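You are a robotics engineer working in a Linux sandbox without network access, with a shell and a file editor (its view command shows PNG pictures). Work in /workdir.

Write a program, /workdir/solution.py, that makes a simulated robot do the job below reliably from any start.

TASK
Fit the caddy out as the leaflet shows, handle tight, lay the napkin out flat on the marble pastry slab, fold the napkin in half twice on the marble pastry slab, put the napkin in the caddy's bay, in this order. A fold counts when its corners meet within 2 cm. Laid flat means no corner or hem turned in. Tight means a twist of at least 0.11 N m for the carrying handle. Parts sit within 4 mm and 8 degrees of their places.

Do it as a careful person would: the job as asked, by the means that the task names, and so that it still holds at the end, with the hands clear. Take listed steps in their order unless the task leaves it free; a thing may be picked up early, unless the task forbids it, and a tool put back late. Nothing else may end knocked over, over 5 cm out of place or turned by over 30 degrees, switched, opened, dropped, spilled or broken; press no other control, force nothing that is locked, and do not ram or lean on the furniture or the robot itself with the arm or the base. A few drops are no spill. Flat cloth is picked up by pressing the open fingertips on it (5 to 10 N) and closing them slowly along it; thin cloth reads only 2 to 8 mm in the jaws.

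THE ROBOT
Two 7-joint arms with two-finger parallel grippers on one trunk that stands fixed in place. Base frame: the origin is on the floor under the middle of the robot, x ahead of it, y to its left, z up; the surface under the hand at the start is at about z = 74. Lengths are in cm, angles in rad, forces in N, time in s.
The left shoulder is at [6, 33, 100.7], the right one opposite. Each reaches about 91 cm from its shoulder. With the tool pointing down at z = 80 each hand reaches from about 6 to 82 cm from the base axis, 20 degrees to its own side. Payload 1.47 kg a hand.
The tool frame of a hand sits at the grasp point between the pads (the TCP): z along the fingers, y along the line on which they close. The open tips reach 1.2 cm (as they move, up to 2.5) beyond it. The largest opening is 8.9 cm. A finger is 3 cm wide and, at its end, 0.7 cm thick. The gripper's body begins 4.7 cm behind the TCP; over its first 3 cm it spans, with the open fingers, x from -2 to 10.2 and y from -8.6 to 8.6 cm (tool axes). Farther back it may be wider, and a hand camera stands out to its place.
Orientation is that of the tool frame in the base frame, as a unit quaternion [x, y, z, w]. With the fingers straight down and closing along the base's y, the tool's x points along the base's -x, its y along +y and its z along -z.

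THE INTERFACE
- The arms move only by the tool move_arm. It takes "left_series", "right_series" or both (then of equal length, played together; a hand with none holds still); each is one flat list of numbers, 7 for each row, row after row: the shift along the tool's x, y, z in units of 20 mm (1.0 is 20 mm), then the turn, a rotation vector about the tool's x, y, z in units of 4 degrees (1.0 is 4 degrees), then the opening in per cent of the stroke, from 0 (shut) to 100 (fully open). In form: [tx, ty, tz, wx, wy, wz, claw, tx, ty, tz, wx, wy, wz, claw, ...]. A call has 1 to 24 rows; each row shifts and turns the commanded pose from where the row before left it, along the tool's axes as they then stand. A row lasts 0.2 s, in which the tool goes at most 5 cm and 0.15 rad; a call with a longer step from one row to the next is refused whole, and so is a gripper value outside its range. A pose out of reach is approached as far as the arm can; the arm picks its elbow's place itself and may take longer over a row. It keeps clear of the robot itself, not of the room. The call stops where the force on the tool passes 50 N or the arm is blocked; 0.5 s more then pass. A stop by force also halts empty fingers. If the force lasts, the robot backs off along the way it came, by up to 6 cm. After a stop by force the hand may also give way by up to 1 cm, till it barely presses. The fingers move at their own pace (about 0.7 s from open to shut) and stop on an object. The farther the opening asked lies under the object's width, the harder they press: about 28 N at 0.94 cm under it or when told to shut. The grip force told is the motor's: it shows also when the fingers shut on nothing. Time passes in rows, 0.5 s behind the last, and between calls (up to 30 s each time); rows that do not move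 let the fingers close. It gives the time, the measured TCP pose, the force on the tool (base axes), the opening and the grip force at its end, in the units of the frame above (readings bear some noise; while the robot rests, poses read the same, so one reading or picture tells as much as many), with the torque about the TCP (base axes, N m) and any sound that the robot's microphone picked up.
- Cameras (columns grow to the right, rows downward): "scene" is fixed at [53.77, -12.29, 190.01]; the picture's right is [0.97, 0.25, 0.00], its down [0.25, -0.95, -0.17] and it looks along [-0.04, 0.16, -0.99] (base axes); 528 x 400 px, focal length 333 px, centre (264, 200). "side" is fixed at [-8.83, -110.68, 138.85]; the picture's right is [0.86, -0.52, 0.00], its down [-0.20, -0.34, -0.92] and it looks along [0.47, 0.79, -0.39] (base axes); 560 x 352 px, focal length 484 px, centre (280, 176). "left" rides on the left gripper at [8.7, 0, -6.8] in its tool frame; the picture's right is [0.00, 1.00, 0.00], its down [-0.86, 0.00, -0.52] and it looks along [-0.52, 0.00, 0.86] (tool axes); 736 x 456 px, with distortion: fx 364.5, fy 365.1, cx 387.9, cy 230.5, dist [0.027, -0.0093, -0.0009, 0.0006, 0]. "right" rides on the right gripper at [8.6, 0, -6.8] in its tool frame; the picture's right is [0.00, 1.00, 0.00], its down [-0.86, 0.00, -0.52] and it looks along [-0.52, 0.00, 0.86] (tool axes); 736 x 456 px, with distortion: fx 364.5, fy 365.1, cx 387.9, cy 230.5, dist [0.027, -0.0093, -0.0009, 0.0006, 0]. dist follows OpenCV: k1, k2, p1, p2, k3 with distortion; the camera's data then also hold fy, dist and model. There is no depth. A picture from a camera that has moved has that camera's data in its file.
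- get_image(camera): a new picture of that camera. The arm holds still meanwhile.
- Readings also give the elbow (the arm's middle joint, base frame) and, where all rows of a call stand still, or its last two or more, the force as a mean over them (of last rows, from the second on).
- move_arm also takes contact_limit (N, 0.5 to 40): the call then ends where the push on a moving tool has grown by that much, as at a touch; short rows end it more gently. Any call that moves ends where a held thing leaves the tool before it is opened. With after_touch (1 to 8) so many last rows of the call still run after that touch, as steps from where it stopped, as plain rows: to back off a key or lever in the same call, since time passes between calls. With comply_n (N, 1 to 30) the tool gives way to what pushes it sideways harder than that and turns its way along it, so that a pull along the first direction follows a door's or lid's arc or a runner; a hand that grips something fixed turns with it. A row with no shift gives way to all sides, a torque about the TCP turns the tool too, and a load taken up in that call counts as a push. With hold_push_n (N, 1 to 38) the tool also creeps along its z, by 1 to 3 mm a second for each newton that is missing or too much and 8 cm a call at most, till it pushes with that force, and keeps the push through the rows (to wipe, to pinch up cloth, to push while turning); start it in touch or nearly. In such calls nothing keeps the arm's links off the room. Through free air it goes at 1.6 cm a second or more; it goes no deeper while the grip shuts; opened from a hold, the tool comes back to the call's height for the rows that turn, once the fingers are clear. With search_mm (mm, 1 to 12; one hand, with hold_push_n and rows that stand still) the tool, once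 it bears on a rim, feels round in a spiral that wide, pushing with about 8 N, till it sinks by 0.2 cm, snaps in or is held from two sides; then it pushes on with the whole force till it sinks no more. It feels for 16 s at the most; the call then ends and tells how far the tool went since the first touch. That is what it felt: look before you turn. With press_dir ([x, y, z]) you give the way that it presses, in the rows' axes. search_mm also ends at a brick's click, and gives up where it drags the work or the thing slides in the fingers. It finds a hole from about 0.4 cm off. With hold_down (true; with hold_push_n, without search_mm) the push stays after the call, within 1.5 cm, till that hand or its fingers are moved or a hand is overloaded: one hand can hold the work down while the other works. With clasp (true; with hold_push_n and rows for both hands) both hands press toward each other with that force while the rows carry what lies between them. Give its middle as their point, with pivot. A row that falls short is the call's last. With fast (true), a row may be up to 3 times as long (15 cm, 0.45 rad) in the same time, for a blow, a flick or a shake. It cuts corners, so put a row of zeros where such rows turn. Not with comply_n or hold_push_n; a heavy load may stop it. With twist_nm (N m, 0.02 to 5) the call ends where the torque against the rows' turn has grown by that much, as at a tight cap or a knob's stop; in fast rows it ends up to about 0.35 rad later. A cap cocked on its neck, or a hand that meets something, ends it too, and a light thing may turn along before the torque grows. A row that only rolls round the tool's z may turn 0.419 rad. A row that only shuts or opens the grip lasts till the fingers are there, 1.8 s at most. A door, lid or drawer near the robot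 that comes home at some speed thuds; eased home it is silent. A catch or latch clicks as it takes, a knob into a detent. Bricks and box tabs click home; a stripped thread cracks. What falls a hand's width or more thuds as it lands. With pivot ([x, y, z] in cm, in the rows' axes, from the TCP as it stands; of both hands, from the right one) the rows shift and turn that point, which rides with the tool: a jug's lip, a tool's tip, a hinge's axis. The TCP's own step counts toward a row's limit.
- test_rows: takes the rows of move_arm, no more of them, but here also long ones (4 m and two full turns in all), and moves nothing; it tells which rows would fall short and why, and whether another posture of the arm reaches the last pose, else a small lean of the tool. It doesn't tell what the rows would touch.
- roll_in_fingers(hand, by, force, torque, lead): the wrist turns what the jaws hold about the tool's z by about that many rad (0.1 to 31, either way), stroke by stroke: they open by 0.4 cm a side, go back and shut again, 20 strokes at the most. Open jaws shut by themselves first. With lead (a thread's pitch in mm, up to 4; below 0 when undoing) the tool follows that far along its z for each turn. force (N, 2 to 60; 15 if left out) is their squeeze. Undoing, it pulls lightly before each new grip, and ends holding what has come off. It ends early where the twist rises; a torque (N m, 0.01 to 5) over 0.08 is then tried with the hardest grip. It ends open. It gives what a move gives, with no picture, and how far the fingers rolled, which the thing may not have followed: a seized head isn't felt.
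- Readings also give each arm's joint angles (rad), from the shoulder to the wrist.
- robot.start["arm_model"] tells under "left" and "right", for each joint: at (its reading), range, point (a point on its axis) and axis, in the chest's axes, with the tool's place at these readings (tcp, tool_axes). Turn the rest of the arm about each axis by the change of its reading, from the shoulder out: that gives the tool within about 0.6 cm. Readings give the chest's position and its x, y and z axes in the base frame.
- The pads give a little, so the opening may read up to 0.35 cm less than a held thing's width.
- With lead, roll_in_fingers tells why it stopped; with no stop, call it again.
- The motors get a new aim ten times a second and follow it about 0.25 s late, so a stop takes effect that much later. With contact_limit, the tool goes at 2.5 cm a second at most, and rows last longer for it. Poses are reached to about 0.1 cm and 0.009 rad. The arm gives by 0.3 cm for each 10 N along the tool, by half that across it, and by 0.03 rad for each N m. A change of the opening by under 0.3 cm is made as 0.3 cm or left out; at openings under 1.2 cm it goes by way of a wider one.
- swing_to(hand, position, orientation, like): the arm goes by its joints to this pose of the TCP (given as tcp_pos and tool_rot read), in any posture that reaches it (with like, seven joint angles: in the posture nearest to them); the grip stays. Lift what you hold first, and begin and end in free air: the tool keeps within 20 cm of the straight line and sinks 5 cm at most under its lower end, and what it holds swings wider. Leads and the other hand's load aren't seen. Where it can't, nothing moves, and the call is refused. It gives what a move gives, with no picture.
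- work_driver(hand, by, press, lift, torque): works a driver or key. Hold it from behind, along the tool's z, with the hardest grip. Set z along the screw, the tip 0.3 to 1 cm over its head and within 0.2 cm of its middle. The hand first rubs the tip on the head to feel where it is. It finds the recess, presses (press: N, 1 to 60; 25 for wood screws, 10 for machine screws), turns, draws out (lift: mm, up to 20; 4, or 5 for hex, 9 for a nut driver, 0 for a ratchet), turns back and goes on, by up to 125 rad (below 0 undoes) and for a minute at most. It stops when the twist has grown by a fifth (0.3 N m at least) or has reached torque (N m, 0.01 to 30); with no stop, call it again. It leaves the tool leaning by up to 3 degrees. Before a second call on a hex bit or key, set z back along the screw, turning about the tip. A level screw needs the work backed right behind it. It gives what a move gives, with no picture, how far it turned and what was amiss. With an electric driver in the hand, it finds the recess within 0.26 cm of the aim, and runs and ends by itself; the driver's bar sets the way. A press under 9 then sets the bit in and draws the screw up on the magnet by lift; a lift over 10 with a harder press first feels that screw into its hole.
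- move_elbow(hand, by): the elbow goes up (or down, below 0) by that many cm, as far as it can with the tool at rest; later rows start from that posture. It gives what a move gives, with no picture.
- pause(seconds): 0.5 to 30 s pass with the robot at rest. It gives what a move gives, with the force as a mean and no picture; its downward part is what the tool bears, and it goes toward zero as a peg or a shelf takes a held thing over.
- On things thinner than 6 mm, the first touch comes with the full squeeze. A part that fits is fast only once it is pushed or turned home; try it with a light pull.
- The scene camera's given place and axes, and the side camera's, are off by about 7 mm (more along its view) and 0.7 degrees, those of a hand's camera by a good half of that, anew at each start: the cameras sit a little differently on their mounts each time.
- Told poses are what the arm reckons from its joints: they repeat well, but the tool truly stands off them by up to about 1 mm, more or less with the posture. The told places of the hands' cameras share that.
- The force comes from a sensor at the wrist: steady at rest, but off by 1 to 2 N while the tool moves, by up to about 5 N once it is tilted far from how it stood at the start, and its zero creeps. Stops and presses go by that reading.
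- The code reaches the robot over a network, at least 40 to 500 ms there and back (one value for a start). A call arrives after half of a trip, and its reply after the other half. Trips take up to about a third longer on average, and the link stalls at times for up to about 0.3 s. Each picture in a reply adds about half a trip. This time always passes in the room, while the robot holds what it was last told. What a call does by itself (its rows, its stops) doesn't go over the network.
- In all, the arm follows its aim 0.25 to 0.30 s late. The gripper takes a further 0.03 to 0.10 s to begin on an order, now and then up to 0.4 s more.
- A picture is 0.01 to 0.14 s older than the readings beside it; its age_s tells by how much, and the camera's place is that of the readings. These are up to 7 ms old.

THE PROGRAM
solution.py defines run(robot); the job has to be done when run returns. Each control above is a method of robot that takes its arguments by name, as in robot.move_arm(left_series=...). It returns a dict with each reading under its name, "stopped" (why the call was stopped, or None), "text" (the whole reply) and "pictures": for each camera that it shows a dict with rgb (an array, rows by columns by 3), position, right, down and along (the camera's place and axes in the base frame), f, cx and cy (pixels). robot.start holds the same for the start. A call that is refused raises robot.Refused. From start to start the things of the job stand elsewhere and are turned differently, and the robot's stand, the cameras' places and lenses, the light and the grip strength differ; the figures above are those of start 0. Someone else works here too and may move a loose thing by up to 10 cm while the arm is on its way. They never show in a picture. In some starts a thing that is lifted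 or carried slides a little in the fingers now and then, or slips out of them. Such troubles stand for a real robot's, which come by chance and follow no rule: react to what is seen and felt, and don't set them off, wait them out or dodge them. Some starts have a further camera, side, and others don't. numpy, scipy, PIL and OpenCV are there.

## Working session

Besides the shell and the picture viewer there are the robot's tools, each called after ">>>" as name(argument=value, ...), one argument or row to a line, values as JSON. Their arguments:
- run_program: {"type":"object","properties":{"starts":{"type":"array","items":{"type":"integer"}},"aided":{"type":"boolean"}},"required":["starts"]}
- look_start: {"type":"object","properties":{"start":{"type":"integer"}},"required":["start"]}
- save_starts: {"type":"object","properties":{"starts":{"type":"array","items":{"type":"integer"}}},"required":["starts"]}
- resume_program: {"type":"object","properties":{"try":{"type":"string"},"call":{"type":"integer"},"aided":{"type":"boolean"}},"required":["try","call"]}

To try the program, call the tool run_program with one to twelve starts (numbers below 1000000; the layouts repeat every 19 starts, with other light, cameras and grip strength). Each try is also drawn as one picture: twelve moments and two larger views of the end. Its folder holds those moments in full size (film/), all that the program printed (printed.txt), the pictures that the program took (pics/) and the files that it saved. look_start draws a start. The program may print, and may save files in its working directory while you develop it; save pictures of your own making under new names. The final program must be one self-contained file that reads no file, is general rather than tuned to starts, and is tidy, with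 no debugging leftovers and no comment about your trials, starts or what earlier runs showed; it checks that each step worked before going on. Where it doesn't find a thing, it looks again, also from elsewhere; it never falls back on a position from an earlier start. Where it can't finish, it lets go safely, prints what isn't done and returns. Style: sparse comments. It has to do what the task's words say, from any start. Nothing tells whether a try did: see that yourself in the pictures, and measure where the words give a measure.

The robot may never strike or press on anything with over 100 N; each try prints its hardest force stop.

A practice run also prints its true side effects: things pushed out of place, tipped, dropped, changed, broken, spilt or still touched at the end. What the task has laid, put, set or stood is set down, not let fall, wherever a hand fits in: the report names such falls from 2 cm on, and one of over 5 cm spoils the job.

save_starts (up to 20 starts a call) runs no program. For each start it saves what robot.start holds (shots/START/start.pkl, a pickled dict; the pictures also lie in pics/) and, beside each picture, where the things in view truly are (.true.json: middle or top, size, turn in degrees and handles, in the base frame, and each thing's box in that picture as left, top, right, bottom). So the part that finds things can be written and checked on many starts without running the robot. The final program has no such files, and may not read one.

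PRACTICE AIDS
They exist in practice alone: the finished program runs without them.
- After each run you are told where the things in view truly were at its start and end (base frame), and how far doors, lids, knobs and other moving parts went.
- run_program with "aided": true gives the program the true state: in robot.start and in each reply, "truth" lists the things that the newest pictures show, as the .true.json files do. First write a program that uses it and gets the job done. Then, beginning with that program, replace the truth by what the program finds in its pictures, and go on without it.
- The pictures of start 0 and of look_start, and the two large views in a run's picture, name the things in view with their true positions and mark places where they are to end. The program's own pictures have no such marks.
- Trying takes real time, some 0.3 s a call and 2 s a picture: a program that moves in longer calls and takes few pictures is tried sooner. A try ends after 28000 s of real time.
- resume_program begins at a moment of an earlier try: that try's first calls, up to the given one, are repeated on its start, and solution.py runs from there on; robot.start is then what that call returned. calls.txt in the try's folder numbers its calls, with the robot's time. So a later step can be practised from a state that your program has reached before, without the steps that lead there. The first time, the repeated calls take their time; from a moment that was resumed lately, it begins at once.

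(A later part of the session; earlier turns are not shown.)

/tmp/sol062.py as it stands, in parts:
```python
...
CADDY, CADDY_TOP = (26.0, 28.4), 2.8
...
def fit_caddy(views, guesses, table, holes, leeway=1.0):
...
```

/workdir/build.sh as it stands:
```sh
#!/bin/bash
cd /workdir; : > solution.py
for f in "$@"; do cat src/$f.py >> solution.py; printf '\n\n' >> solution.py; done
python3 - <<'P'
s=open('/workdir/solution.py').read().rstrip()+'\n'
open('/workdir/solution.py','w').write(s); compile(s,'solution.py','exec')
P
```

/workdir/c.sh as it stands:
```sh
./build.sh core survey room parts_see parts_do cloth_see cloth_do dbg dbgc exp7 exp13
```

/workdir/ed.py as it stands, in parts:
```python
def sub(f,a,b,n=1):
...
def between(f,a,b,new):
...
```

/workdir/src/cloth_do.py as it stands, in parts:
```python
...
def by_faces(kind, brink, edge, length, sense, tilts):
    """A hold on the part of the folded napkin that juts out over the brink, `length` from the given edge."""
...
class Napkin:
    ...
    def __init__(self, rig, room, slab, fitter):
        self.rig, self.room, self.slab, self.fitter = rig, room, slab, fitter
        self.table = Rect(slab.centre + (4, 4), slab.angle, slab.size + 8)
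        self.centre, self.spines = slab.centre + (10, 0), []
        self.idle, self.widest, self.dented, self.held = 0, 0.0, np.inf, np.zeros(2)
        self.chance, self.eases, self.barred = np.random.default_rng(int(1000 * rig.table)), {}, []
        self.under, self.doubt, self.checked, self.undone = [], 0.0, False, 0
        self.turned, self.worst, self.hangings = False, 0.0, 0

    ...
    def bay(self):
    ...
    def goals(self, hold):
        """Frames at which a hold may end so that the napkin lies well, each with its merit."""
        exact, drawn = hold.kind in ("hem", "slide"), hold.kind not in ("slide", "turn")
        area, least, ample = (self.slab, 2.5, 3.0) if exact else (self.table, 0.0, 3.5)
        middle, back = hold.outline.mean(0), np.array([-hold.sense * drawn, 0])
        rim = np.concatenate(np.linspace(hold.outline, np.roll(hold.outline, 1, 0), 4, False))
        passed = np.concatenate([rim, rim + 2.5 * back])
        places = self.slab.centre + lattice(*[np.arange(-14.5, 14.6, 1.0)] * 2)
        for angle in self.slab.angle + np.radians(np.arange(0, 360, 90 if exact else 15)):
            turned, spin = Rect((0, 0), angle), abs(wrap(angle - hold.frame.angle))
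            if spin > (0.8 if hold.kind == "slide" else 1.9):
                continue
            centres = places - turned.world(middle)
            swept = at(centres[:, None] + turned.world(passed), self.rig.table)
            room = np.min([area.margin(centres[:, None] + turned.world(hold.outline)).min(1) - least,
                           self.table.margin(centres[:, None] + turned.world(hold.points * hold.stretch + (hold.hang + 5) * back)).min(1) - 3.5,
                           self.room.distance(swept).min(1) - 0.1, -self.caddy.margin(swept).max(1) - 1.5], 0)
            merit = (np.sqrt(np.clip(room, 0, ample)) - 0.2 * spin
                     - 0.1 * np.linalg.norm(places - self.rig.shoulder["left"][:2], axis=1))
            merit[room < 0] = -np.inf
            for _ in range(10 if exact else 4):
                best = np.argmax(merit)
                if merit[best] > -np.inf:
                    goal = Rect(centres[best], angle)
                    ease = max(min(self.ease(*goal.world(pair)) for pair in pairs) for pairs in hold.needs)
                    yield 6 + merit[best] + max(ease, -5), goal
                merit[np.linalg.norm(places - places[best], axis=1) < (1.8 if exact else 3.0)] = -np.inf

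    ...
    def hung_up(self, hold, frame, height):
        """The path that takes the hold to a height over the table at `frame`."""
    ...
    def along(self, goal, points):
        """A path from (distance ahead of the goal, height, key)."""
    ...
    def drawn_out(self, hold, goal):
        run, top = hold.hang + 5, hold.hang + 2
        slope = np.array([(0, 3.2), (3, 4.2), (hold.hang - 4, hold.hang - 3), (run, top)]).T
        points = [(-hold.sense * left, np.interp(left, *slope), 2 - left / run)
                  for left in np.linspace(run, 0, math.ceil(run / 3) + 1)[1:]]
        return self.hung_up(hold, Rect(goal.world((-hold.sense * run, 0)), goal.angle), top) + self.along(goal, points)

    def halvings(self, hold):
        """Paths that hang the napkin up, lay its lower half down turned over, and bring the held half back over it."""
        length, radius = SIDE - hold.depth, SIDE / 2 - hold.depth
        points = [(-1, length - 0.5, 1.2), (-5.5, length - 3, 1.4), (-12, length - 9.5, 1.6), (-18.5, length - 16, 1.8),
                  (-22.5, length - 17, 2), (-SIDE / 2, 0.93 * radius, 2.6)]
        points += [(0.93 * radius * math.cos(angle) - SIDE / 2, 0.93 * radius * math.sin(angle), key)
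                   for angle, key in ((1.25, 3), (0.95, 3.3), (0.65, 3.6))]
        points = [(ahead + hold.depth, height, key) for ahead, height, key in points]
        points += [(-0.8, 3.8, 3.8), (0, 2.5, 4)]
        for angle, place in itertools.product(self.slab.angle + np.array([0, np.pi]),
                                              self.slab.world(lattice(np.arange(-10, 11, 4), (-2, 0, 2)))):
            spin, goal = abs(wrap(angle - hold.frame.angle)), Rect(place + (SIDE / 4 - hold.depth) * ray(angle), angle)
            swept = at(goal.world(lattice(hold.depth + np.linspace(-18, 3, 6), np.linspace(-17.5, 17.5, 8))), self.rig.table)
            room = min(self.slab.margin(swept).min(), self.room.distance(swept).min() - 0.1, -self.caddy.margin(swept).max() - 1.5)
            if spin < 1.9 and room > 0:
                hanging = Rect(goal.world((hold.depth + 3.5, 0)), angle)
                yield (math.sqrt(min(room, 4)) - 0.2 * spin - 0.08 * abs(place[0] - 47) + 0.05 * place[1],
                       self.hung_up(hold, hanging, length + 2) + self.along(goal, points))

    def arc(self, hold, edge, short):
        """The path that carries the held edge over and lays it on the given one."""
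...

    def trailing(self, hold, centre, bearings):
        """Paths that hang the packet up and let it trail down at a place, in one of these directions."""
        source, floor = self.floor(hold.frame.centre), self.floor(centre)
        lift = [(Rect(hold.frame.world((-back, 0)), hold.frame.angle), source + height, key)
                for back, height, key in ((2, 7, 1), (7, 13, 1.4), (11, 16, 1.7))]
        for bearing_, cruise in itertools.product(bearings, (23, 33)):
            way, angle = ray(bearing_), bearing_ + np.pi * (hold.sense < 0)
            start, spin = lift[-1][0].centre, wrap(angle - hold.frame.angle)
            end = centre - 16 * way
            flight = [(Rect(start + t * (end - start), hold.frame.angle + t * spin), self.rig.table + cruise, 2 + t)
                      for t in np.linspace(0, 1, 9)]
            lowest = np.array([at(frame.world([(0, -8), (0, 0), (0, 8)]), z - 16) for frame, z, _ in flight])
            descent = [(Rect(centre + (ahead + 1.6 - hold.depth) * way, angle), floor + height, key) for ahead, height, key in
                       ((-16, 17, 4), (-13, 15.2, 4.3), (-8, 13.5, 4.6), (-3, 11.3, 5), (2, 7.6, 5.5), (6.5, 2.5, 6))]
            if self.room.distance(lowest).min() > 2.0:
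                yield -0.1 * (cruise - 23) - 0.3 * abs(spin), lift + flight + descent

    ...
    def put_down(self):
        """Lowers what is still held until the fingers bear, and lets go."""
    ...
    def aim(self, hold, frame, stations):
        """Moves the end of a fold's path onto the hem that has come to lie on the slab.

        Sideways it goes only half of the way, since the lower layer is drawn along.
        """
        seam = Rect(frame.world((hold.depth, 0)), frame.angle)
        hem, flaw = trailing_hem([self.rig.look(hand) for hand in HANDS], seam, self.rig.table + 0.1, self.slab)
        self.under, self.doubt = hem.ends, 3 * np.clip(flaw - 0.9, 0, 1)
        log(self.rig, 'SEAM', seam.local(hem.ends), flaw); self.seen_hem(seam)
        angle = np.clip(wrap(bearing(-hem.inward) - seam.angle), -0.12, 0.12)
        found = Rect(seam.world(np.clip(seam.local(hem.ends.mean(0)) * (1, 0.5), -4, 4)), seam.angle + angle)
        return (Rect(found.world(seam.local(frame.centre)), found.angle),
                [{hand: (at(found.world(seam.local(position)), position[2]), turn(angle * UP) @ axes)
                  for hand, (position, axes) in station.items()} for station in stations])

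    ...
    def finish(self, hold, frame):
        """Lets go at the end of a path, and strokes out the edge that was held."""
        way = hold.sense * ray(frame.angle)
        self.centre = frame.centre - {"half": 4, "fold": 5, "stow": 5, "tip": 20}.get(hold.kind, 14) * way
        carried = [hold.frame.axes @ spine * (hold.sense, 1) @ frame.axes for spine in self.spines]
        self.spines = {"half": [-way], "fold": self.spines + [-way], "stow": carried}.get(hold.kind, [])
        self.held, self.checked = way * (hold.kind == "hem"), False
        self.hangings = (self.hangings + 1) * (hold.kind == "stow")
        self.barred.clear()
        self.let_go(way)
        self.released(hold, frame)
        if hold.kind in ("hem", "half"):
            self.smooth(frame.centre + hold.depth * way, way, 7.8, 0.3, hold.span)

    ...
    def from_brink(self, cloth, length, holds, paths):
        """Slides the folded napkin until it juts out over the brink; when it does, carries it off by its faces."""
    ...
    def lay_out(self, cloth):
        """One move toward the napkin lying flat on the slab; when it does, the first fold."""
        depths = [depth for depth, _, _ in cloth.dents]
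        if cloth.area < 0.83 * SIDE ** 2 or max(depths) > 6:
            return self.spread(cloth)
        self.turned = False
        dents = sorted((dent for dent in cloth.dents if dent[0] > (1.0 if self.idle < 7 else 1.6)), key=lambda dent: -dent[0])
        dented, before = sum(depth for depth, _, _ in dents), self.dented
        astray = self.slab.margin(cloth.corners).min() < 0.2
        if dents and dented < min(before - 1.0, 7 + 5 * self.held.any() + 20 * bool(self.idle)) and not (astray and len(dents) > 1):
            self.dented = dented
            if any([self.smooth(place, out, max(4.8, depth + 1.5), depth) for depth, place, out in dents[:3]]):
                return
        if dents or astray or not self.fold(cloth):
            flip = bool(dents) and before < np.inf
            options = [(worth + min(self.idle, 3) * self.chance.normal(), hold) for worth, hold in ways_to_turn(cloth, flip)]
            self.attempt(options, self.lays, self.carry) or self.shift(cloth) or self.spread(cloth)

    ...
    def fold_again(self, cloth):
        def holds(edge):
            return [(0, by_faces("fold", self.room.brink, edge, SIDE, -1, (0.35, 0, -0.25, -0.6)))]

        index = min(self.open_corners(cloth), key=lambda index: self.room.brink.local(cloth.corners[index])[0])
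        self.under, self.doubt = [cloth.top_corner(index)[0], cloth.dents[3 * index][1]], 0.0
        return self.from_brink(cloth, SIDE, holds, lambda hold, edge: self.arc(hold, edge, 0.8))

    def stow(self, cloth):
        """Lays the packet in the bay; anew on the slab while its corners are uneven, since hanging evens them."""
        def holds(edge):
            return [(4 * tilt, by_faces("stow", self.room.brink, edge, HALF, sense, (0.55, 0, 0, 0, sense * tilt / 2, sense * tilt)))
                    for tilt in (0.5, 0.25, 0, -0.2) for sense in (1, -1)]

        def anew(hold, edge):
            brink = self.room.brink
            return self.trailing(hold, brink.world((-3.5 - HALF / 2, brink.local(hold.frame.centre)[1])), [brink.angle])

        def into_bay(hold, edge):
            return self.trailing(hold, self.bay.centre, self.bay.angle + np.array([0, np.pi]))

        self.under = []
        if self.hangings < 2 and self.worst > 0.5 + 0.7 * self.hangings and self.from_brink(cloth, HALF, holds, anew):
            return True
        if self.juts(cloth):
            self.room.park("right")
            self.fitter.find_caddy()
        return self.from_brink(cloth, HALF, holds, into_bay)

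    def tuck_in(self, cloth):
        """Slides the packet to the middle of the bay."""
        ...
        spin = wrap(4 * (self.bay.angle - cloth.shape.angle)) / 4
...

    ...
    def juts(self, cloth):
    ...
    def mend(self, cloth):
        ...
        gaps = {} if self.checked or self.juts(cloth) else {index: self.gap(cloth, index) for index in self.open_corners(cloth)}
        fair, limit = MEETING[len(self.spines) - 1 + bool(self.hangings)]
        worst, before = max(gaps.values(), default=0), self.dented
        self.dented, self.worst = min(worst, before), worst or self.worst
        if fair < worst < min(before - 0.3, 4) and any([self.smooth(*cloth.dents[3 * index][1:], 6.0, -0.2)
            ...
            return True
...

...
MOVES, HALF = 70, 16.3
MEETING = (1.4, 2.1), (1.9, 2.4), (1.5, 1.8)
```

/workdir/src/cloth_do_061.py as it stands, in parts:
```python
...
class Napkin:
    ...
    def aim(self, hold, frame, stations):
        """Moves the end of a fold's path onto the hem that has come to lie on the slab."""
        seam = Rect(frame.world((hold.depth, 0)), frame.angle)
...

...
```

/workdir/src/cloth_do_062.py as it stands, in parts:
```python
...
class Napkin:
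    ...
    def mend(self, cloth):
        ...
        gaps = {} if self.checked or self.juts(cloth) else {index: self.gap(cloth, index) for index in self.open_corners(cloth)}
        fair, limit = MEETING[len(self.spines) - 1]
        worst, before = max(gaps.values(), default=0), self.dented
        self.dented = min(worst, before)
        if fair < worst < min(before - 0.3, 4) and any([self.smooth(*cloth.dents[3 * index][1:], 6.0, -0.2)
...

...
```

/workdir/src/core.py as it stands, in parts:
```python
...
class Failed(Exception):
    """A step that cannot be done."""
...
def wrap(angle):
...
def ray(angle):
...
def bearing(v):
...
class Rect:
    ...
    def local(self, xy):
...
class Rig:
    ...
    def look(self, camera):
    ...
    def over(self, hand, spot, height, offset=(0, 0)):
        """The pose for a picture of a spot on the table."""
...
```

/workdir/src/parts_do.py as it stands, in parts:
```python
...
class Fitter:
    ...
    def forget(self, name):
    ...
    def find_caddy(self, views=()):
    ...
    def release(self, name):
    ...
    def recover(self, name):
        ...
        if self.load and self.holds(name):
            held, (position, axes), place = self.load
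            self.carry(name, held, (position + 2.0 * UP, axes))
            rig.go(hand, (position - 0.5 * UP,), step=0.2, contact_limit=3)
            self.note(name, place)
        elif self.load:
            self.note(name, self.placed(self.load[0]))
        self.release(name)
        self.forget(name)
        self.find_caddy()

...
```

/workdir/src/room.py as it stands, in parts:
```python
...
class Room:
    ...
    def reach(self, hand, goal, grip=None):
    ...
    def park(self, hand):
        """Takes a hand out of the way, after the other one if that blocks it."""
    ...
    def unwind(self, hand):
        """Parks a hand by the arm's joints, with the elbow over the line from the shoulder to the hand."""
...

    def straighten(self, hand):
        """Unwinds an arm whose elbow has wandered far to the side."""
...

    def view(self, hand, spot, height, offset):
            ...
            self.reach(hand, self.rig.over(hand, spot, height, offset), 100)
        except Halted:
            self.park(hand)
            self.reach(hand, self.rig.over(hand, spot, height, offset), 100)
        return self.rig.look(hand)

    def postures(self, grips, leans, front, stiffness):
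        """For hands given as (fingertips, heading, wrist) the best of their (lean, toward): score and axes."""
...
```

```bash
cd /workdir; cat lv.py; ls -d runs/063*; grep -h "caddy" runs/063*_80*/log.txt | tail -5 | cut -c1-330; echo; grep -h "\] caddy" runs/063*/log.txt | cut -c1-110 | awk '{print $1,$3,$4,$5,$6,$7,$8,$9,$10}' | head -60; grep -n "def find_caddy" -B45 -A48 src/parts_see.py
```

```text
import os,sys,pickle,glob,cv2,numpy as np
sys.path.insert(0,'/workdir/src')
from mont import mont
def load(f,ns,mount=None):
    d=pickle.load(open(f,'rb')); p=d['picture']; p['rgb']=cv2.imdecode(p['rgb'],1)
    m=d['mount'] if mount is None else mount; v=ns['View'](p,*d['args'],mount=m[:6] if d['args'] and m is not None else None,white=d.get('white')); v.truth={o['name']:o for o in d['truth'] or []}; v.time=d['time']; v.file=f; v.table=d['table']
    return v
def lib(*names):
    ns={}
    for n in names: exec(compile(open(f'/workdir/src/{n}.py').read(),n,'exec'),ns)
    return ns
def top(im): return np.ascontiguousarray(im[::-1,::-1,::-1] if im.ndim==3 else im[::-1,::-1])
def draw_cloth(c,v=None,crop=26,tips=True):
    im=c.rgb.copy(); im[~c.seen]//=2; g=c.grid
    P=lambda xy:tuple(int(round(t)) for t in g.cell(xy)[::-1])
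    for p in c.outline: im[P(p)[1],P(p)[0]]=(255,255,0)
    for ce,a in c.checks: cv2.circle(im,P(ce),3,(255,255,255),-1)
    for h in c.hems: cv2.line(im,P(h.ends[0]),P(h.ends[1]),(255,0,255),2); cv2.circle(im,P(h.ends[0]),5,(0,0,255),[1,2,-1][int(2*h.corner[0])]); cv2.circle(im,P(h.ends[1]),5,(0,0,255),[1,2,-1][int(2*h.corner[1])])
    if v is not None and 'napkin' in v.truth:
        for q in v.truth['napkin']['own_corners']: cv2.circle(im,P(q),3,(255,0,0),-1)
    x,y=P(c.centre); n=int(crop/g.step); im=cv2.copyMakeBorder(im,n,n,n,n,0)[y:y+2*n,x:x+2*n]
    im=top(im)
    if tips:
        for sc,p,o in c.tips()[:3]:
            q=P(p); q=(n-(q[0]-x),n-(q[1]-y)); cv2.putText(im,'%.1f'%sc,q,0,0.5,(255,0,0),2); cv2.circle(im,q,2,(255,0,0),-1)
    return im
runs/063_start76
runs/063_start77
runs/063_start78
runs/063_start79
runs/063_start80
runs/063_start81
runs/063_start83
runs/063_start85
runs/063_start89
runs/063_start91
runs/063_start93
runs/063_start94

[42/74] [0.87, 0.96] [[49.67, 17.42], 186.73] {'centre': [49.7, 17.4,
[290/568] [0.77, 0.9] [[49.61, 17.26], 186.72] {'centre': [49.7, 17.3,
[1401/3785] [0.71, 0.91] [[49.65, 17.25], 186.81] {'centre': [49.7, 17.3,
[41/72] [0.9, 0.9] [[45.23, 9.73], 99.47] {'centre': [45.3, 9.7,
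[292/538] [0.72, 0.7] [[44.36, 9.47], 99.75] {'centre': [45.0, 9.7,
[994/2369] [0.71, 0.77] [[44.21, 9.56], 100.11] {'centre': [44.8, 9.8,
[44/80] [0.73, 0.94] [[38.56, 17.31], -87.33] {'centre': [38.6, 17.5,
[90/169] [0.92, 0.92] [[38.46, 17.24], -87.21] {'centre': [38.6, 17.5,
[123/226] [0.92, 0.91] [[38.45, 17.24], -87.22] {'centre': [38.6, 17.5,
[156/285] [0.92, 0.92] [[38.43, 17.25], -87.22] {'centre': [38.6, 17.5,
[189/345] [0.92, 0.93] [[38.45, 17.26], -87.26] {'centre': [38.6, 17.5,
[233/433] [0.92, 0.91] [[38.43, 17.24], -87.22] {'centre': [38.6, 17.5,
[281/511] [0.91, 0.93] [[38.43, 17.25], -87.22] {'centre': [38.6, 17.5,
[313/562] [0.92, 0.91] [[38.43, 17.26], -87.21] {'centre': [38.6, 17.5,
[390/712] [0.92, 0.85] [[38.59, 17.03], -87.72] {'centre': [38.7, 17.2,
[499/895] [0.93, 0.9] [[38.53, 17.06], -87.78] {'centre': [38.7, 17.2,
[1416/3240] [0.78, 0.64] [[38.65, 16.47], -87.91] {'centre': [38.7, 17.3,
[43/74] [0.92, 0.96] [[44.44, 7.44], 186.79] {'centre': [44.6, 7.5,
[269/522] [0.77, 0.9] [[44.23, 7.41], 186.53] {'centre': [44.5, 7.6,
[862/2120] [0.71, 0.85] [[44.27, 7.35], 186.7] {'centre': [44.5, 7.6,
[47/83] [0.58, 0.97] [[51.37, 6.41], 1.24] {'centre': [51.3, 6.5,
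[204/363] [0.23, 0.86] None {'centre': [51.2, 6.5, 75.9], 'yaw':
[211/377] [0.46, 0.84] [[51.27, 6.54], 1.37] {'centre': [51.2, 6.5,
[319/563] [0.18, 0.95] None {'centre': [51.2, 6.5, 75.9], 'yaw':
[327/575] [0.41, 0.94] [[51.25, 6.54], 1.47] {'centre': [51.2, 6.5,
[1158/2780] [0.15, 0.9] None {'centre': [51.2, 6.5, 75.9], 'yaw':
[1165/2794] [0.38, 0.89] None {'centre': [51.2, 6.5, 75.9], 'yaw':
[1173/2809] [0.07, 0.16] None {'centre': [51.2, 6.5, 75.9], 'yaw':
[48/84] [0.91, 0.96] [[55.77, 19.8], -90.86] {'centre': [55.6, 19.9,
[295/564] [0.83, 0.96] [[55.08, 19.95], -90.67] {'centre': [55.0, 20.0,
[814/1951] [0.74, 0.92] [[55.11, 19.96], -90.5] {'centre': [55.0, 20.0,
[41/74] [0.88, 0.97] [[47.18, 14.31], -83.62] {'centre': [47.2, 14.4,
[340/625] [0.8, 0.85] [[46.97, 14.56], -83.64] {'centre': [47.1, 14.6,
[380/697] [0.81, 0.93] [[46.93, 14.54], -83.66] {'centre': [47.1, 14.6,
[416/755] [0.81, 0.93] [[46.92, 14.57], -83.64] {'centre': [47.1, 14.6,
[907/2081] [0.75, 0.89] [[46.95, 14.62], -83.55] {'centre': [47.1, 14.6,
[42/73] [0.77, 0.98] [[35.2, 9.26], 0.21] {'centre': [35.1, 9.3,
[85/161] [0.92, 0.97] [[35.15, 9.23], 0.26] {'centre': [35.1, 9.3,
[278/570] [0.91, 0.98] [[35.25, 9.24], 0.14] {'centre': [35.2, 9.3,
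[315/632] [0.92, 0.98] [[35.25, 9.21], 0.14] {'centre': [35.2, 9.3,
[512/1023] [0.92, 0.98] [[35.33, 9.22], 0.03] {'centre': [35.3, 9.3,
[549/1080] [0.92, 0.98] [[35.34, 9.21], 0.04] {'centre': [35.3, 9.3,
[587/1135] [0.92, 0.97] [[35.34, 9.21], 0.03] {'centre': [35.3, 9.3,
[624/1190] [0.91, 0.97] [[35.33, 9.23], 0.03] {'centre': [35.3, 9.3,
[817/1515] [0.92, 0.95] [[35.42, 9.23], -0.07] {'centre': [35.4, 9.3,
[856/1564] [0.93, 0.95] [[35.41, 9.22], -0.05] {'centre': [35.4, 9.3,
[1038/1883] [0.94, 0.94] [[35.41, 9.16], 0.13] {'centre': [35.4, 9.2,
[1721/3981] [0.94, 1.0] [[35.38, 9.16], 0.27] {'centre': [35.4, 9.2,
[1960/4396] [0.42, 0.93] [[35.38, 9.16], 0.23] {'centre': [35.4, 9.2,
[2000/4459] [0.42, 0.94] [[35.37, 9.16], 0.26] {'centre': [35.4, 9.2,
[2039/4536] [0.42, 0.94] [[35.4, 9.16], 0.26] {'centre': [35.4, 9.2,
[2079/4595] [0.42, 0.93] [[35.38, 9.15], 0.25] {'centre': [35.4, 9.2,
[2119/4662] [0.42, 0.93] [[35.39, 9.15], 0.24] {'centre': [35.4, 9.2,
[2159/4731] [0.42, 0.93] [[35.37, 9.16], 0.27] {'centre': [35.4, 9.2,
[2200/4798] [0.42, 0.93] [[35.38, 9.17], 0.26] {'centre': [35.4, 9.2,
[2231/4842] [0.42, 0.94] [[35.39, 9.17], 0.23] {'centre': [35.4, 9.2,
[2269/4900] [0.42, 0.94] [[35.38, 9.14], 0.28] {'centre': [35.4, 9.2,
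[2308/4963] [0.42, 0.93] [[35.38, 9.14], 0.28] {'centre': [35.4, 9.2,
[43/77] [0.58, 0.96] [[38.08, 18.3], -91.62] {'centre': [38.2, 18.2,
[86/152] [0.8, 0.92] [[38.08, 18.17], -91.52] {'centre': [38.2, 18.2,
1-# ---------------------------------------------------------------- seeing the caddy and its parts
2-
3-CADDY, CADDY_TOP = (26.0, 28.4), 2.8
4-BAY, BAY_CENTRE, BAY_DEPTH = (24.4, 21.0), (0, -2.85), 1.2
5-HOLE_ROW = 11.3
6-HOLES = {"handle": (-0.56, 0.38), "salt shaker": (-10.08, 1.76), "pepper shaker": (-5.32, 1.76),
7-         "toothpick holder": (3.85, 1.48), "mustard pot": (9.35, 2.29)}
8-
9-
10-def caddy_edges(eye, holes):
11-    """The rims of these holes and the caddy's outline, as seen from a place in its own frame."""
12-    corners = at(Rect((0, 0), 0, CADDY).corners(), 0)
13-    sides = [(a, b) for a, b in zip(corners, np.roll(corners, -1, 0))]
14-    points, ways = lines(*[(a - drop, b - drop) for a, b in sides
15-                           for drop in [1.8 * UP * (across(b - a) @ (eye - a)[:2] < 0)]], pitch=1.5)
16-    for x, radius in (HOLES[name] for name in holes):
17-        angles = np.linspace(0, 2 * np.pi, int(12 + 12 * radius), False)
18-        out = at(np.stack([np.cos(angles), np.sin(angles)], 1), 0)
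19-        points, ways = np.concatenate([points, (x, HOLE_ROW, 0) + radius * out]), np.concatenate([ways, np.cross(UP, out)])
20-    return points, ways
21-
22-
23-def fit_caddy(views, guesses, table, holes, leeway=1.0):
24-    fits = [fit_outline(views, guess, table + CADDY_TOP, lambda eye: caddy_edges(eye, holes),
25-                        (leeway, 0.04 * leeway, 0.04), (12, 7, 4, 2.5)) for guess in guesses]
26-    return max(fits, key=lambda fit: fit[2])[::2]
27-
28-
29:def find_caddy(views, table, holes, known=None):
30-    """The caddy's outline; its holes tell which way round it stands."""
31-    grid = Grid((52, 10), (42, 62), 0.5, table + CADDY_TOP - 0.4)
32-    votes = sum(view.sample((2 * view.paints["walnut"] - 1) * view.clear, grid.points) for view in views)
33-    rect, score = fit_rectangle(grid, votes / np.maximum(sum(view.sample(view.clear, grid.points) for view in views), 1),
34-                                CADDY, 1.5)
35-    angles = rect.angle + np.pi / 2 * np.arange(4)
36-    if known:
37-        angles = angles[abs(wrap(angles - known.angle)) < 0.9]
38-    caddy, share = fit_caddy(views, [Rect(rect.centre, angle, CADDY) for angle in angles], table, holes)
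39-    find_caddy.info = score, share
40-    return caddy if score > 0.4 and share > 0.5 else None
41-
42-
43-def paint_map(views, paint, points, blur):
44-    """How much these points show a paint, and whether two pictures have them in sight."""
45-    seen = sum(view.sample(view.clear, points) for view in views)
46-    marks = sum(view.sample(cv2.blur(view.paints[paint] * view.clear, (blur, blur)), points) for view in views)
47-    return marks / np.maximum(seen, 2), seen > 1.5
48-
49-
50-def peaks(marks, apart, count):
51-    tops = np.where(marks == ndimage.maximum_filter(marks, int(apart)), marks, -1)
52-    return np.unravel_index(np.argsort(-tops.ravel())[:count], marks.shape)
53-
54-
55-def sideways(axis, toward):
56-    """Two directions square to an axis, the first as near to `toward` as can be."""
57-    second = unit(np.cross(axis, toward + (1e-4, 2e-4, 0)))
58-    return np.cross(second, axis), second
59-
60-
61-class Place:
62-    """Where a part is: the middle of its foot and the direction of its axis."""
63-
64-    def __init__(self, foot, axis=UP, edges=0.0, colours=0.0):
65-        self.foot, self.axis = np.array(foot, float), unit(axis)
66-        self.edges, self.score = edges, 0.75 * edges + 0.25 * colours - max(0.25 - colours, 0)
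67-        self.shown = edges > 0.4 and edges + colours / 2 > 0.55
68-        self.tilt = math.acos(min(self.axis[2], 1.0))
69-
70-    def along(self, height):
71-        return self.foot + height * self.axis
72-
73-
74-class Shape:
75-    """A turned part: its profile as (height, radius, paint up to the next point), and the rims that show.
76-
77-    key is the (height, paint) that marks it standing, bar the (from, to, paint) that marks it lying.grep: runs/063*_80*/log.txt: No such file or directory
```

```bash
cd /workdir; f=$(ls -d runs/063*91*); grep -n "reach\|UNWIND\|unwound\|HALT" $f/log.txt | head -24 | cut -c1-330
```

```text
16:   HALTED ('set beside its hole on purpose',)
24:   HALTED ('the handle needs another grip',)
29:   HALTED ('the fingers met something',)
37:   HALTED ('stopped in row 4 (left hand): the held thing left the tool; the commanded pose is now the measured one',)
38:[222/372]   ! left hand out of reach, approached as far as the arm can: row 4 (row 4: joint 6, 7 at its end (1 is at the shoulder); short by 1.1 cm and 0.035 rad) [0.6, 0.7, -0.0, 0.5, 3.0, -1.6, -3.1] [0.3, -0.7, -0.4, 2.3, -0.4, 1.2, 0.3]
39:   HALTED ('a pose is out of reach',)
40:[228/379]   ! left hand out of reach, approached as far as the arm can: row 9 (row 9: joint 5, 6 at its end (1 is at the shoulder); short by 0.8 cm and 0.017 rad) [0.6, 0.7, -0.1, 0.7, 3.1, -1.7, -3.0] [0.3, -0.7, -0.4, 2.3, -0.4, 1.2, 0.3]
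41:   HALTED ('a pose is out of reach',)
42:[236/389]   ! left hand out of reach, approached as far as the arm can: row 4 (row 4: joint 6, 7 at its end (1 is at the shoulder); short by 1.0 cm and 0.035 rad) [0.6, 0.7, 0.1, 0.5, 2.9, -1.6, -3.0] [0.3, -0.7, -0.4, 2.3, -0.4, 1.2, 0.3]
43:   HALTED ('a pose is out of reach',)
44:[243/396]   ! left hand out of reach, approached as far as the arm can: row 9 (row 9: joint 5, 6 at its end (1 is at the shoulder); short by 0.9 cm and 0.017 rad) [0.6, 0.6, -0.1, 0.7, 3.0, -1.7, -3.0] [0.3, -0.7, -0.4, 2.3, -0.4, 1.2, 0.3]
45:   HALTED ('a pose is out of reach',)
46:[251/409]   ! left hand out of reach, approached as far as the arm can: row 4 (row 4: joint 6, 7 at its end (1 is at the shoulder); short by 1.0 cm and 0.017 rad) [0.6, 0.7, 0.1, 0.5, 2.9, -1.7, -3.0] [0.3, -0.7, -0.4, 2.3, -0.4, 1.2, 0.3]
47:   HALTED ('a pose is out of reach',)
48:[257/415]   ! left hand out of reach, approached as far as the arm can: row 9 (row 9: joint 5, 6 at its end (1 is at the shoulder); short by 0.9 cm and 0.017 rad) [0.6, 0.6, -0.1, 0.7, 3.1, -1.7, -3.0] [0.3, -0.7, -0.4, 2.3, -0.4, 1.2, 0.3]
49:   HALTED ('a pose is out of reach',)
50:[266/428]   ! left hand out of reach, approached as far as the arm can: row 4 (row 4: joint 6, 7 at its end (1 is at the shoulder); short by 1.0 cm and 0.035 rad) [0.6, 0.8, 0.1, 0.5, 2.9, -1.7, -3.0] [0.3, -0.7, -0.4, 2.3, -0.4, 1.2, 0.3]
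51:   HALTED ('a pose is out of reach',)
52:[272/439]   ! left hand out of reach, approached as far as the arm can: row 9 (row 9: joint 5, 6 at its end (1 is at the shoulder); short by 0.8 cm and 0.017 rad) [0.6, 0.7, -0.1, 0.7, 3.1, -1.7, -3.0] [0.3, -0.7, -0.4, 2.3, -0.4, 1.2, 0.3]
53:   HALTED ('a pose is out of reach',)
54:[280/449]   ! left hand out of reach, approached as far as the arm can: row 4 (row 4: joint 6, 7 at its end (1 is at the shoulder); short by 1.0 cm and 0.017 rad) [0.6, 0.7, 0.1, 0.5, 2.9, -1.7, -3.0] [0.3, -0.7, -0.4, 2.3, -0.4, 1.2, 0.3]
55:   HALTED ('a pose is out of reach',)
56:[286/456]   ! left hand out of reach, approached as far as the arm can: row 9 (row 9: joint 5, 6 at its end (1 is at the shoulder); short by 0.8 cm and 0.017 rad) [0.6, 0.6, -0.1, 0.7, 3.0, -1.7, -3.0] [0.3, -0.7, -0.4, 2.3, -0.4, 1.2, 0.3]
57:   HALTED ('a pose is out of reach',)
```

```bash
cd /workdir; cat > e64.py <<'EOF'
from ed import *
# parts / room
sub('parts_see','''    caddy, share = fit_caddy(views, [Rect(rect.centre, angle, CADDY) for angle in angles], table, holes)
''','''    caddy, share = fit_caddy(views, [Rect(rect.centre, angle, CADDY) for angle in angles] + [known] * bool(known), table, holes)
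''')
sub('parts_see','return caddy if score > 0.4 and share > 0.5 else None','return caddy if share > (0.5 if score > 0.4 else 0.78) else None')
between('room','    def straighten(self, hand):','    def postures(','''    def wound(self, hand, limit):
        """Whether the arm's elbow has wandered this far to the side, or its wrist has flipped."""
        joints = self.rig.state[hand + "_joint angles"]
        return abs(joints[2]) > limit or joints[5] < -0.2

    def straighten(self, hand):
        if self.wound(hand, 1.2):
            self.park(hand)
            if self.wound(hand, 1.0):
                with suppress(Halted):
                    self.unwind(hand)

    def view(self, hand, spot, height, offset):
        try:
            self.reach(hand, self.rig.over(hand, spot, height, offset), 100)
        except Halted:
            self.park(hand)
            self.straighten(hand)
            self.reach(hand, self.rig.over(hand, spot, height, offset), 100)
        return self.rig.look(hand)

''')
sub('parts_do','''            held, (position, axes), place = self.load
''','''            held, (position, axes), place = self.load
            if self.room.wound(hand, 2.5):
                self.room.unwind(hand)
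''')
sub('parts_do','''        self.release(name)
        self.forget(name)
        self.find_caddy()''','''        with suppress(Short):
            self.release(name)
        self.forget(name)
        self.room.straighten(hand)
        self.find_caddy()''')
# cloth
between('cloth_do','    def stow(self, cloth):','    def tuck_in(','''    def stow(self, cloth):
        def holds(edge):
            return [(4 * tilt, by_faces("stow", self.room.brink, edge, HALF, sense, (0.55, 0, 0, 0, sense * tilt / 2, sense * tilt)))
                    for tilt in (0.5, 0.25, 0, -0.2) for sense in (1, -1)]

        self.under = []
        if self.juts(cloth):
            self.room.park("right")
            with suppress(Failed):
                self.fitter.find_caddy()
        return self.from_brink(cloth, HALF, holds, lambda hold, edge: self.trailing(hold))

''')
sub('cloth_do','''    def trailing(self, hold, centre, bearings):
        """Paths that hang the packet up and let it trail down at a place, in one of these directions."""
        source, floor = self.floor(hold.frame.centre), self.floor(centre)
''','''    def trailing(self, hold):
        """Paths that hang the packet up and let it trail down into the bay."""
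        source, centre, floor = self.floor(hold.frame.centre), self.bay.centre, self.floor(self.bay.centre)
''')
sub('cloth_do','''        for bearing_, cruise in itertools.product(bearings, (23, 33)):
            way, angle = ray(bearing_), bearing_ + np.pi * (hold.sense < 0)
''','''        for course, cruise in itertools.product(self.bay.angle + np.array([0, np.pi]), (23, 33)):
            way, angle = ray(course), course + np.pi * (hold.sense < 0)
''')
sub('cloth_do','self.turned, self.worst, self.hangings = False, 0.0, 0','self.turned = False')
sub('cloth_do','''        self.hangings = (self.hangings + 1) * (hold.kind == "stow")
''','')
sub('cloth_do','MEETING[len(self.spines) - 1 + bool(self.hangings)]','MEETING[len(self.spines) - 1]')
sub('cloth_do','self.dented, self.worst = min(worst, before), worst or self.worst','self.dented = min(worst, before)')
sub('cloth_do','MEETING = (1.4, 2.1), (1.9, 2.4), (1.5, 1.8)','MEETING = (1.5, 1.95), (1.7, 1.95)')
sub('cloth_do','self.arc(hold, edge, 0.8)','self.arc(hold, edge, 1.3)')
sub('cloth_do','''        """Moves the end of a fold's path onto the hem that has come to lie on the slab.

        Sideways it goes only half of the way, since the lower layer is drawn along.
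        """''','''        """Moves the end of a fold's path onto the hem that has come to lie on the slab."""''')
sub('cloth_do','angle = np.clip(wrap(bearing(-hem.inward) - seam.angle), -0.12, 0.12)','angle = np.clip(0.8 * wrap(bearing(-hem.inward) - seam.angle), -0.12, 0.12)')
sub('cloth_do','seam.local(hem.ends.mean(0)) * (1, 0.5), -4, 4)','seam.local(hem.ends.mean(0)) - (0.2, 0), -4, 4)')
sub('cloth_do','points = [(-1, length - 0.5, 1.2), (-5.5, length - 3, 1.4),','points = [(1.2, length - 0.5, 1.2), (-5.5, length - 2.6, 1.4),')
sub('cloth_do','hold.depth + 3.5, 0)), angle)','hold.depth + 8, 0)), angle)')
sub('cloth_do','self.hung_up(hold, hanging, length + 2)','self.hung_up(hold, hanging, length + 1.5)')
sub('cloth_do','run, top = hold.hang + 5, hold.hang + 2','run, top = hold.hang + 7, hold.hang + 1.5')
sub('cloth_do','(hold.hang - 4, hold.hang - 3)','(hold.hang - 4, hold.hang - 2.2)')
sub('cloth_do','(hold.hang + 5) * back','(hold.hang + 5) * back')
sub('cloth_do','self.held, self.checked = way * (hold.kind == "hem"), False','self.held, self.checked = hold.sense * way * (hold.kind == "hem"), False')
sub('cloth_do','''            except Halted:
                self.put_down()
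        raise Failed("the napkin is not "''','''            except (Halted, ValueError, IndexError):
                self.put_down()
        raise Failed("the napkin is not "''')
EOF
cat ed.py; python e64.py; cat c.sh; cat t6.py | head -60
```

```text
def sub(f,a,b,n=1):
    f='/workdir/src/'+f+'.py'; s=open(f).read(); assert s.count(a)>=1,(f,a); open(f,'w').write(s.replace(a,b,n))
def between(f,a,b,new):
    f='/workdir/src/'+f+'.py'; s=open(f).read(); i=s.index(a); j=s.index(b,i) if b else len(s); open(f,'w').write(s[:i]+new+s[j:])
./build.sh core survey room parts_see parts_do cloth_see cloth_do dbg dbgc exp7 exp13
"""dry run of flat -> fold -> fold -> stow for layouts"""
import sys,os,time; from tr import *; from fake import Fake
src=open('solution.py').read(); os.chdir('/tmp'); ns={}; exec(compile(src,'solution.py','exec'),ns); globals().update(ns); os.chdir('/workdir')
Fake.test_rows=lambda s,**k: dict(text='ok')
def world(i):
    T=truth(i); rob=Fake(start(i)); rob.thick=0.4; rig=Rig(rob); room=Room(rig); ns['LOG']=open(os.devnull,'w'); slab=Rect(T['marble pastry slab']['top'],0,SLAB); c=T['table caddy']
    L=T.get('caddy leaflet',dict(centre=np.array(c['centre'][:2])+(30,8),yaw=-90))
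    for level in range(1,5): room.add(f"leaflet {level}", Rect(L['centre'], np.radians(L['yaw']+90), (LEAFLET[0] * (1.25 - level / 4), LEAFLET[1])), 74+ LEAFLET_HEIGHT * level / 4, 0.3)
    room.brink=Rect(slab.world((0,-24.3)),-np.pi/2)
    rig.move([{h:rig.parked(h) for h in HANDS}])
    f=Fitter.__new__(Fitter); f.rig,f.room,f.slab,f.hand,f.places,f.seated,f.top=rig,room,slab,'left',{},set(SHAPES),76.8; f.note_caddy(Rect(c['centre'],np.radians(c['yaw']),CADDY))
    f.find_caddy=lambda:None
    return Napkin(rig,room,slab,f)
ns['trailing_hem']=lambda v,seam,z,slab: (Hem(*seam.world([(1,-16),(1.5,17)])),0.3); Napkin.released=lambda *a: None; Rig.look=lambda *a: None
class C:
    def __init__(s,r): s.shape=r; s.edges=edges_of(r); s.centre=r.centre; s.corners=s.outline=r.corners(); s.top_corner=lambda i:(s.corners[i],0.9); s.dents=[(0,c,unit(c-r.centre)) for c in s.corners for _ in range(3)]
if __name__=='__main__':
  for i in map(int,sys.argv[1:]):
    nap=world(i); slab=nap.slab; out=[]; t0=time.time(); P=[]
    def lp(self,plan,options,t):
        P.append(plan)
        if not plan: out.append('NONE'); return
        hold,path,st=plan
        if hold.kind=='stroke': out.append('s'+''.join(h[0] for h in st[0])); return
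        m=min(nap.room.margins(h,np.array([s[h][0] for s in st]),np.array([s[h][1] for s in st]),finger_shape(0)).min() for h in st[0])
        out.append('%s %s %d>%d m%.1f l%.2f/%.2f/%.2f %.0fs'%(hold.kind,''.join(h[0] for h in st[0]),np.degrees(wrap(hold.frame.angle)),np.degrees(wrap(path[-1][0].angle+np.pi*(hold.sense<0))),m,*[max(norm(split(r)[0]) for _,r in s.values()) for s in (st[0],st[-min(6,len(st))],st[-1])],time.process_time()-t))
    ns['log_plan']=lp
    if i==0: nap.shake_off()
    nap.attempt([(0,by_chord(slab.centre+(-8,9),slab.centre+(3,-4),slab.centre+(3,3),s)) for s in (1,-1)],nap.lays,nap.carry)
    nap.attempt([(0,by_hem(h,s)) for h in edges_of(Rect(slab.centre+(-3,3),0.1,(33,33))) for s in (1,-1)],nap.lays,nap.carry)
    if 1:
        hold,path,_=[p for p in P if p and p[0].kind=='hem'][-1]; g=path[-1][0]; sh=Rect(g.world(hold.outline.mean(0)),g.angle,(33,33)); out.append(str((sh.centre-slab.centre).round(1)))
        if nap.fold(C(sh)):
            hold,path,_=[p for p in P if p and p[0].kind=='half'][-1]; g=path[-1][0]; sh=Rect(g.world((hold.depth-8.25,0)),g.angle,(16.5,33)); out.append(str((sh.centre-slab.centre).round(1)))
            if i%2: sp=nap.spines; nap.unfold(C(sh)); nap.spines=sp
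            if nap.fold_again(C(sh)):
                g=P[-1][1][-1][0].centre; sh=Rect(g+(0,6-16.5),0,(16.5,33)); sh=Rect(g+(0,16.5-6),0,(16.5,33))
                if nap.fold_again(C(sh)):
                    sh=Rect(sh.centre+(0,8.25),0,(16.5,16.5))
                    nap.worst=i%2
                    for _ in range(1+i%2):
                      if nap.stow(C(sh)):
                        g=P[-1][1][-1][0].centre; nap.stow(C(Rect(g+(0,2.15),0,(16.3,16.3)))); g=P[-1][1][-1][0].centre; sh=Rect(g+(0,6.5),0,(16.3,16.3)); out.append(str((sh.centre-slab.centre).round(1)))
    print(i,'caddy',round(np.degrees(nap.caddy.angle)),' | '.join(out),flush=True)
```

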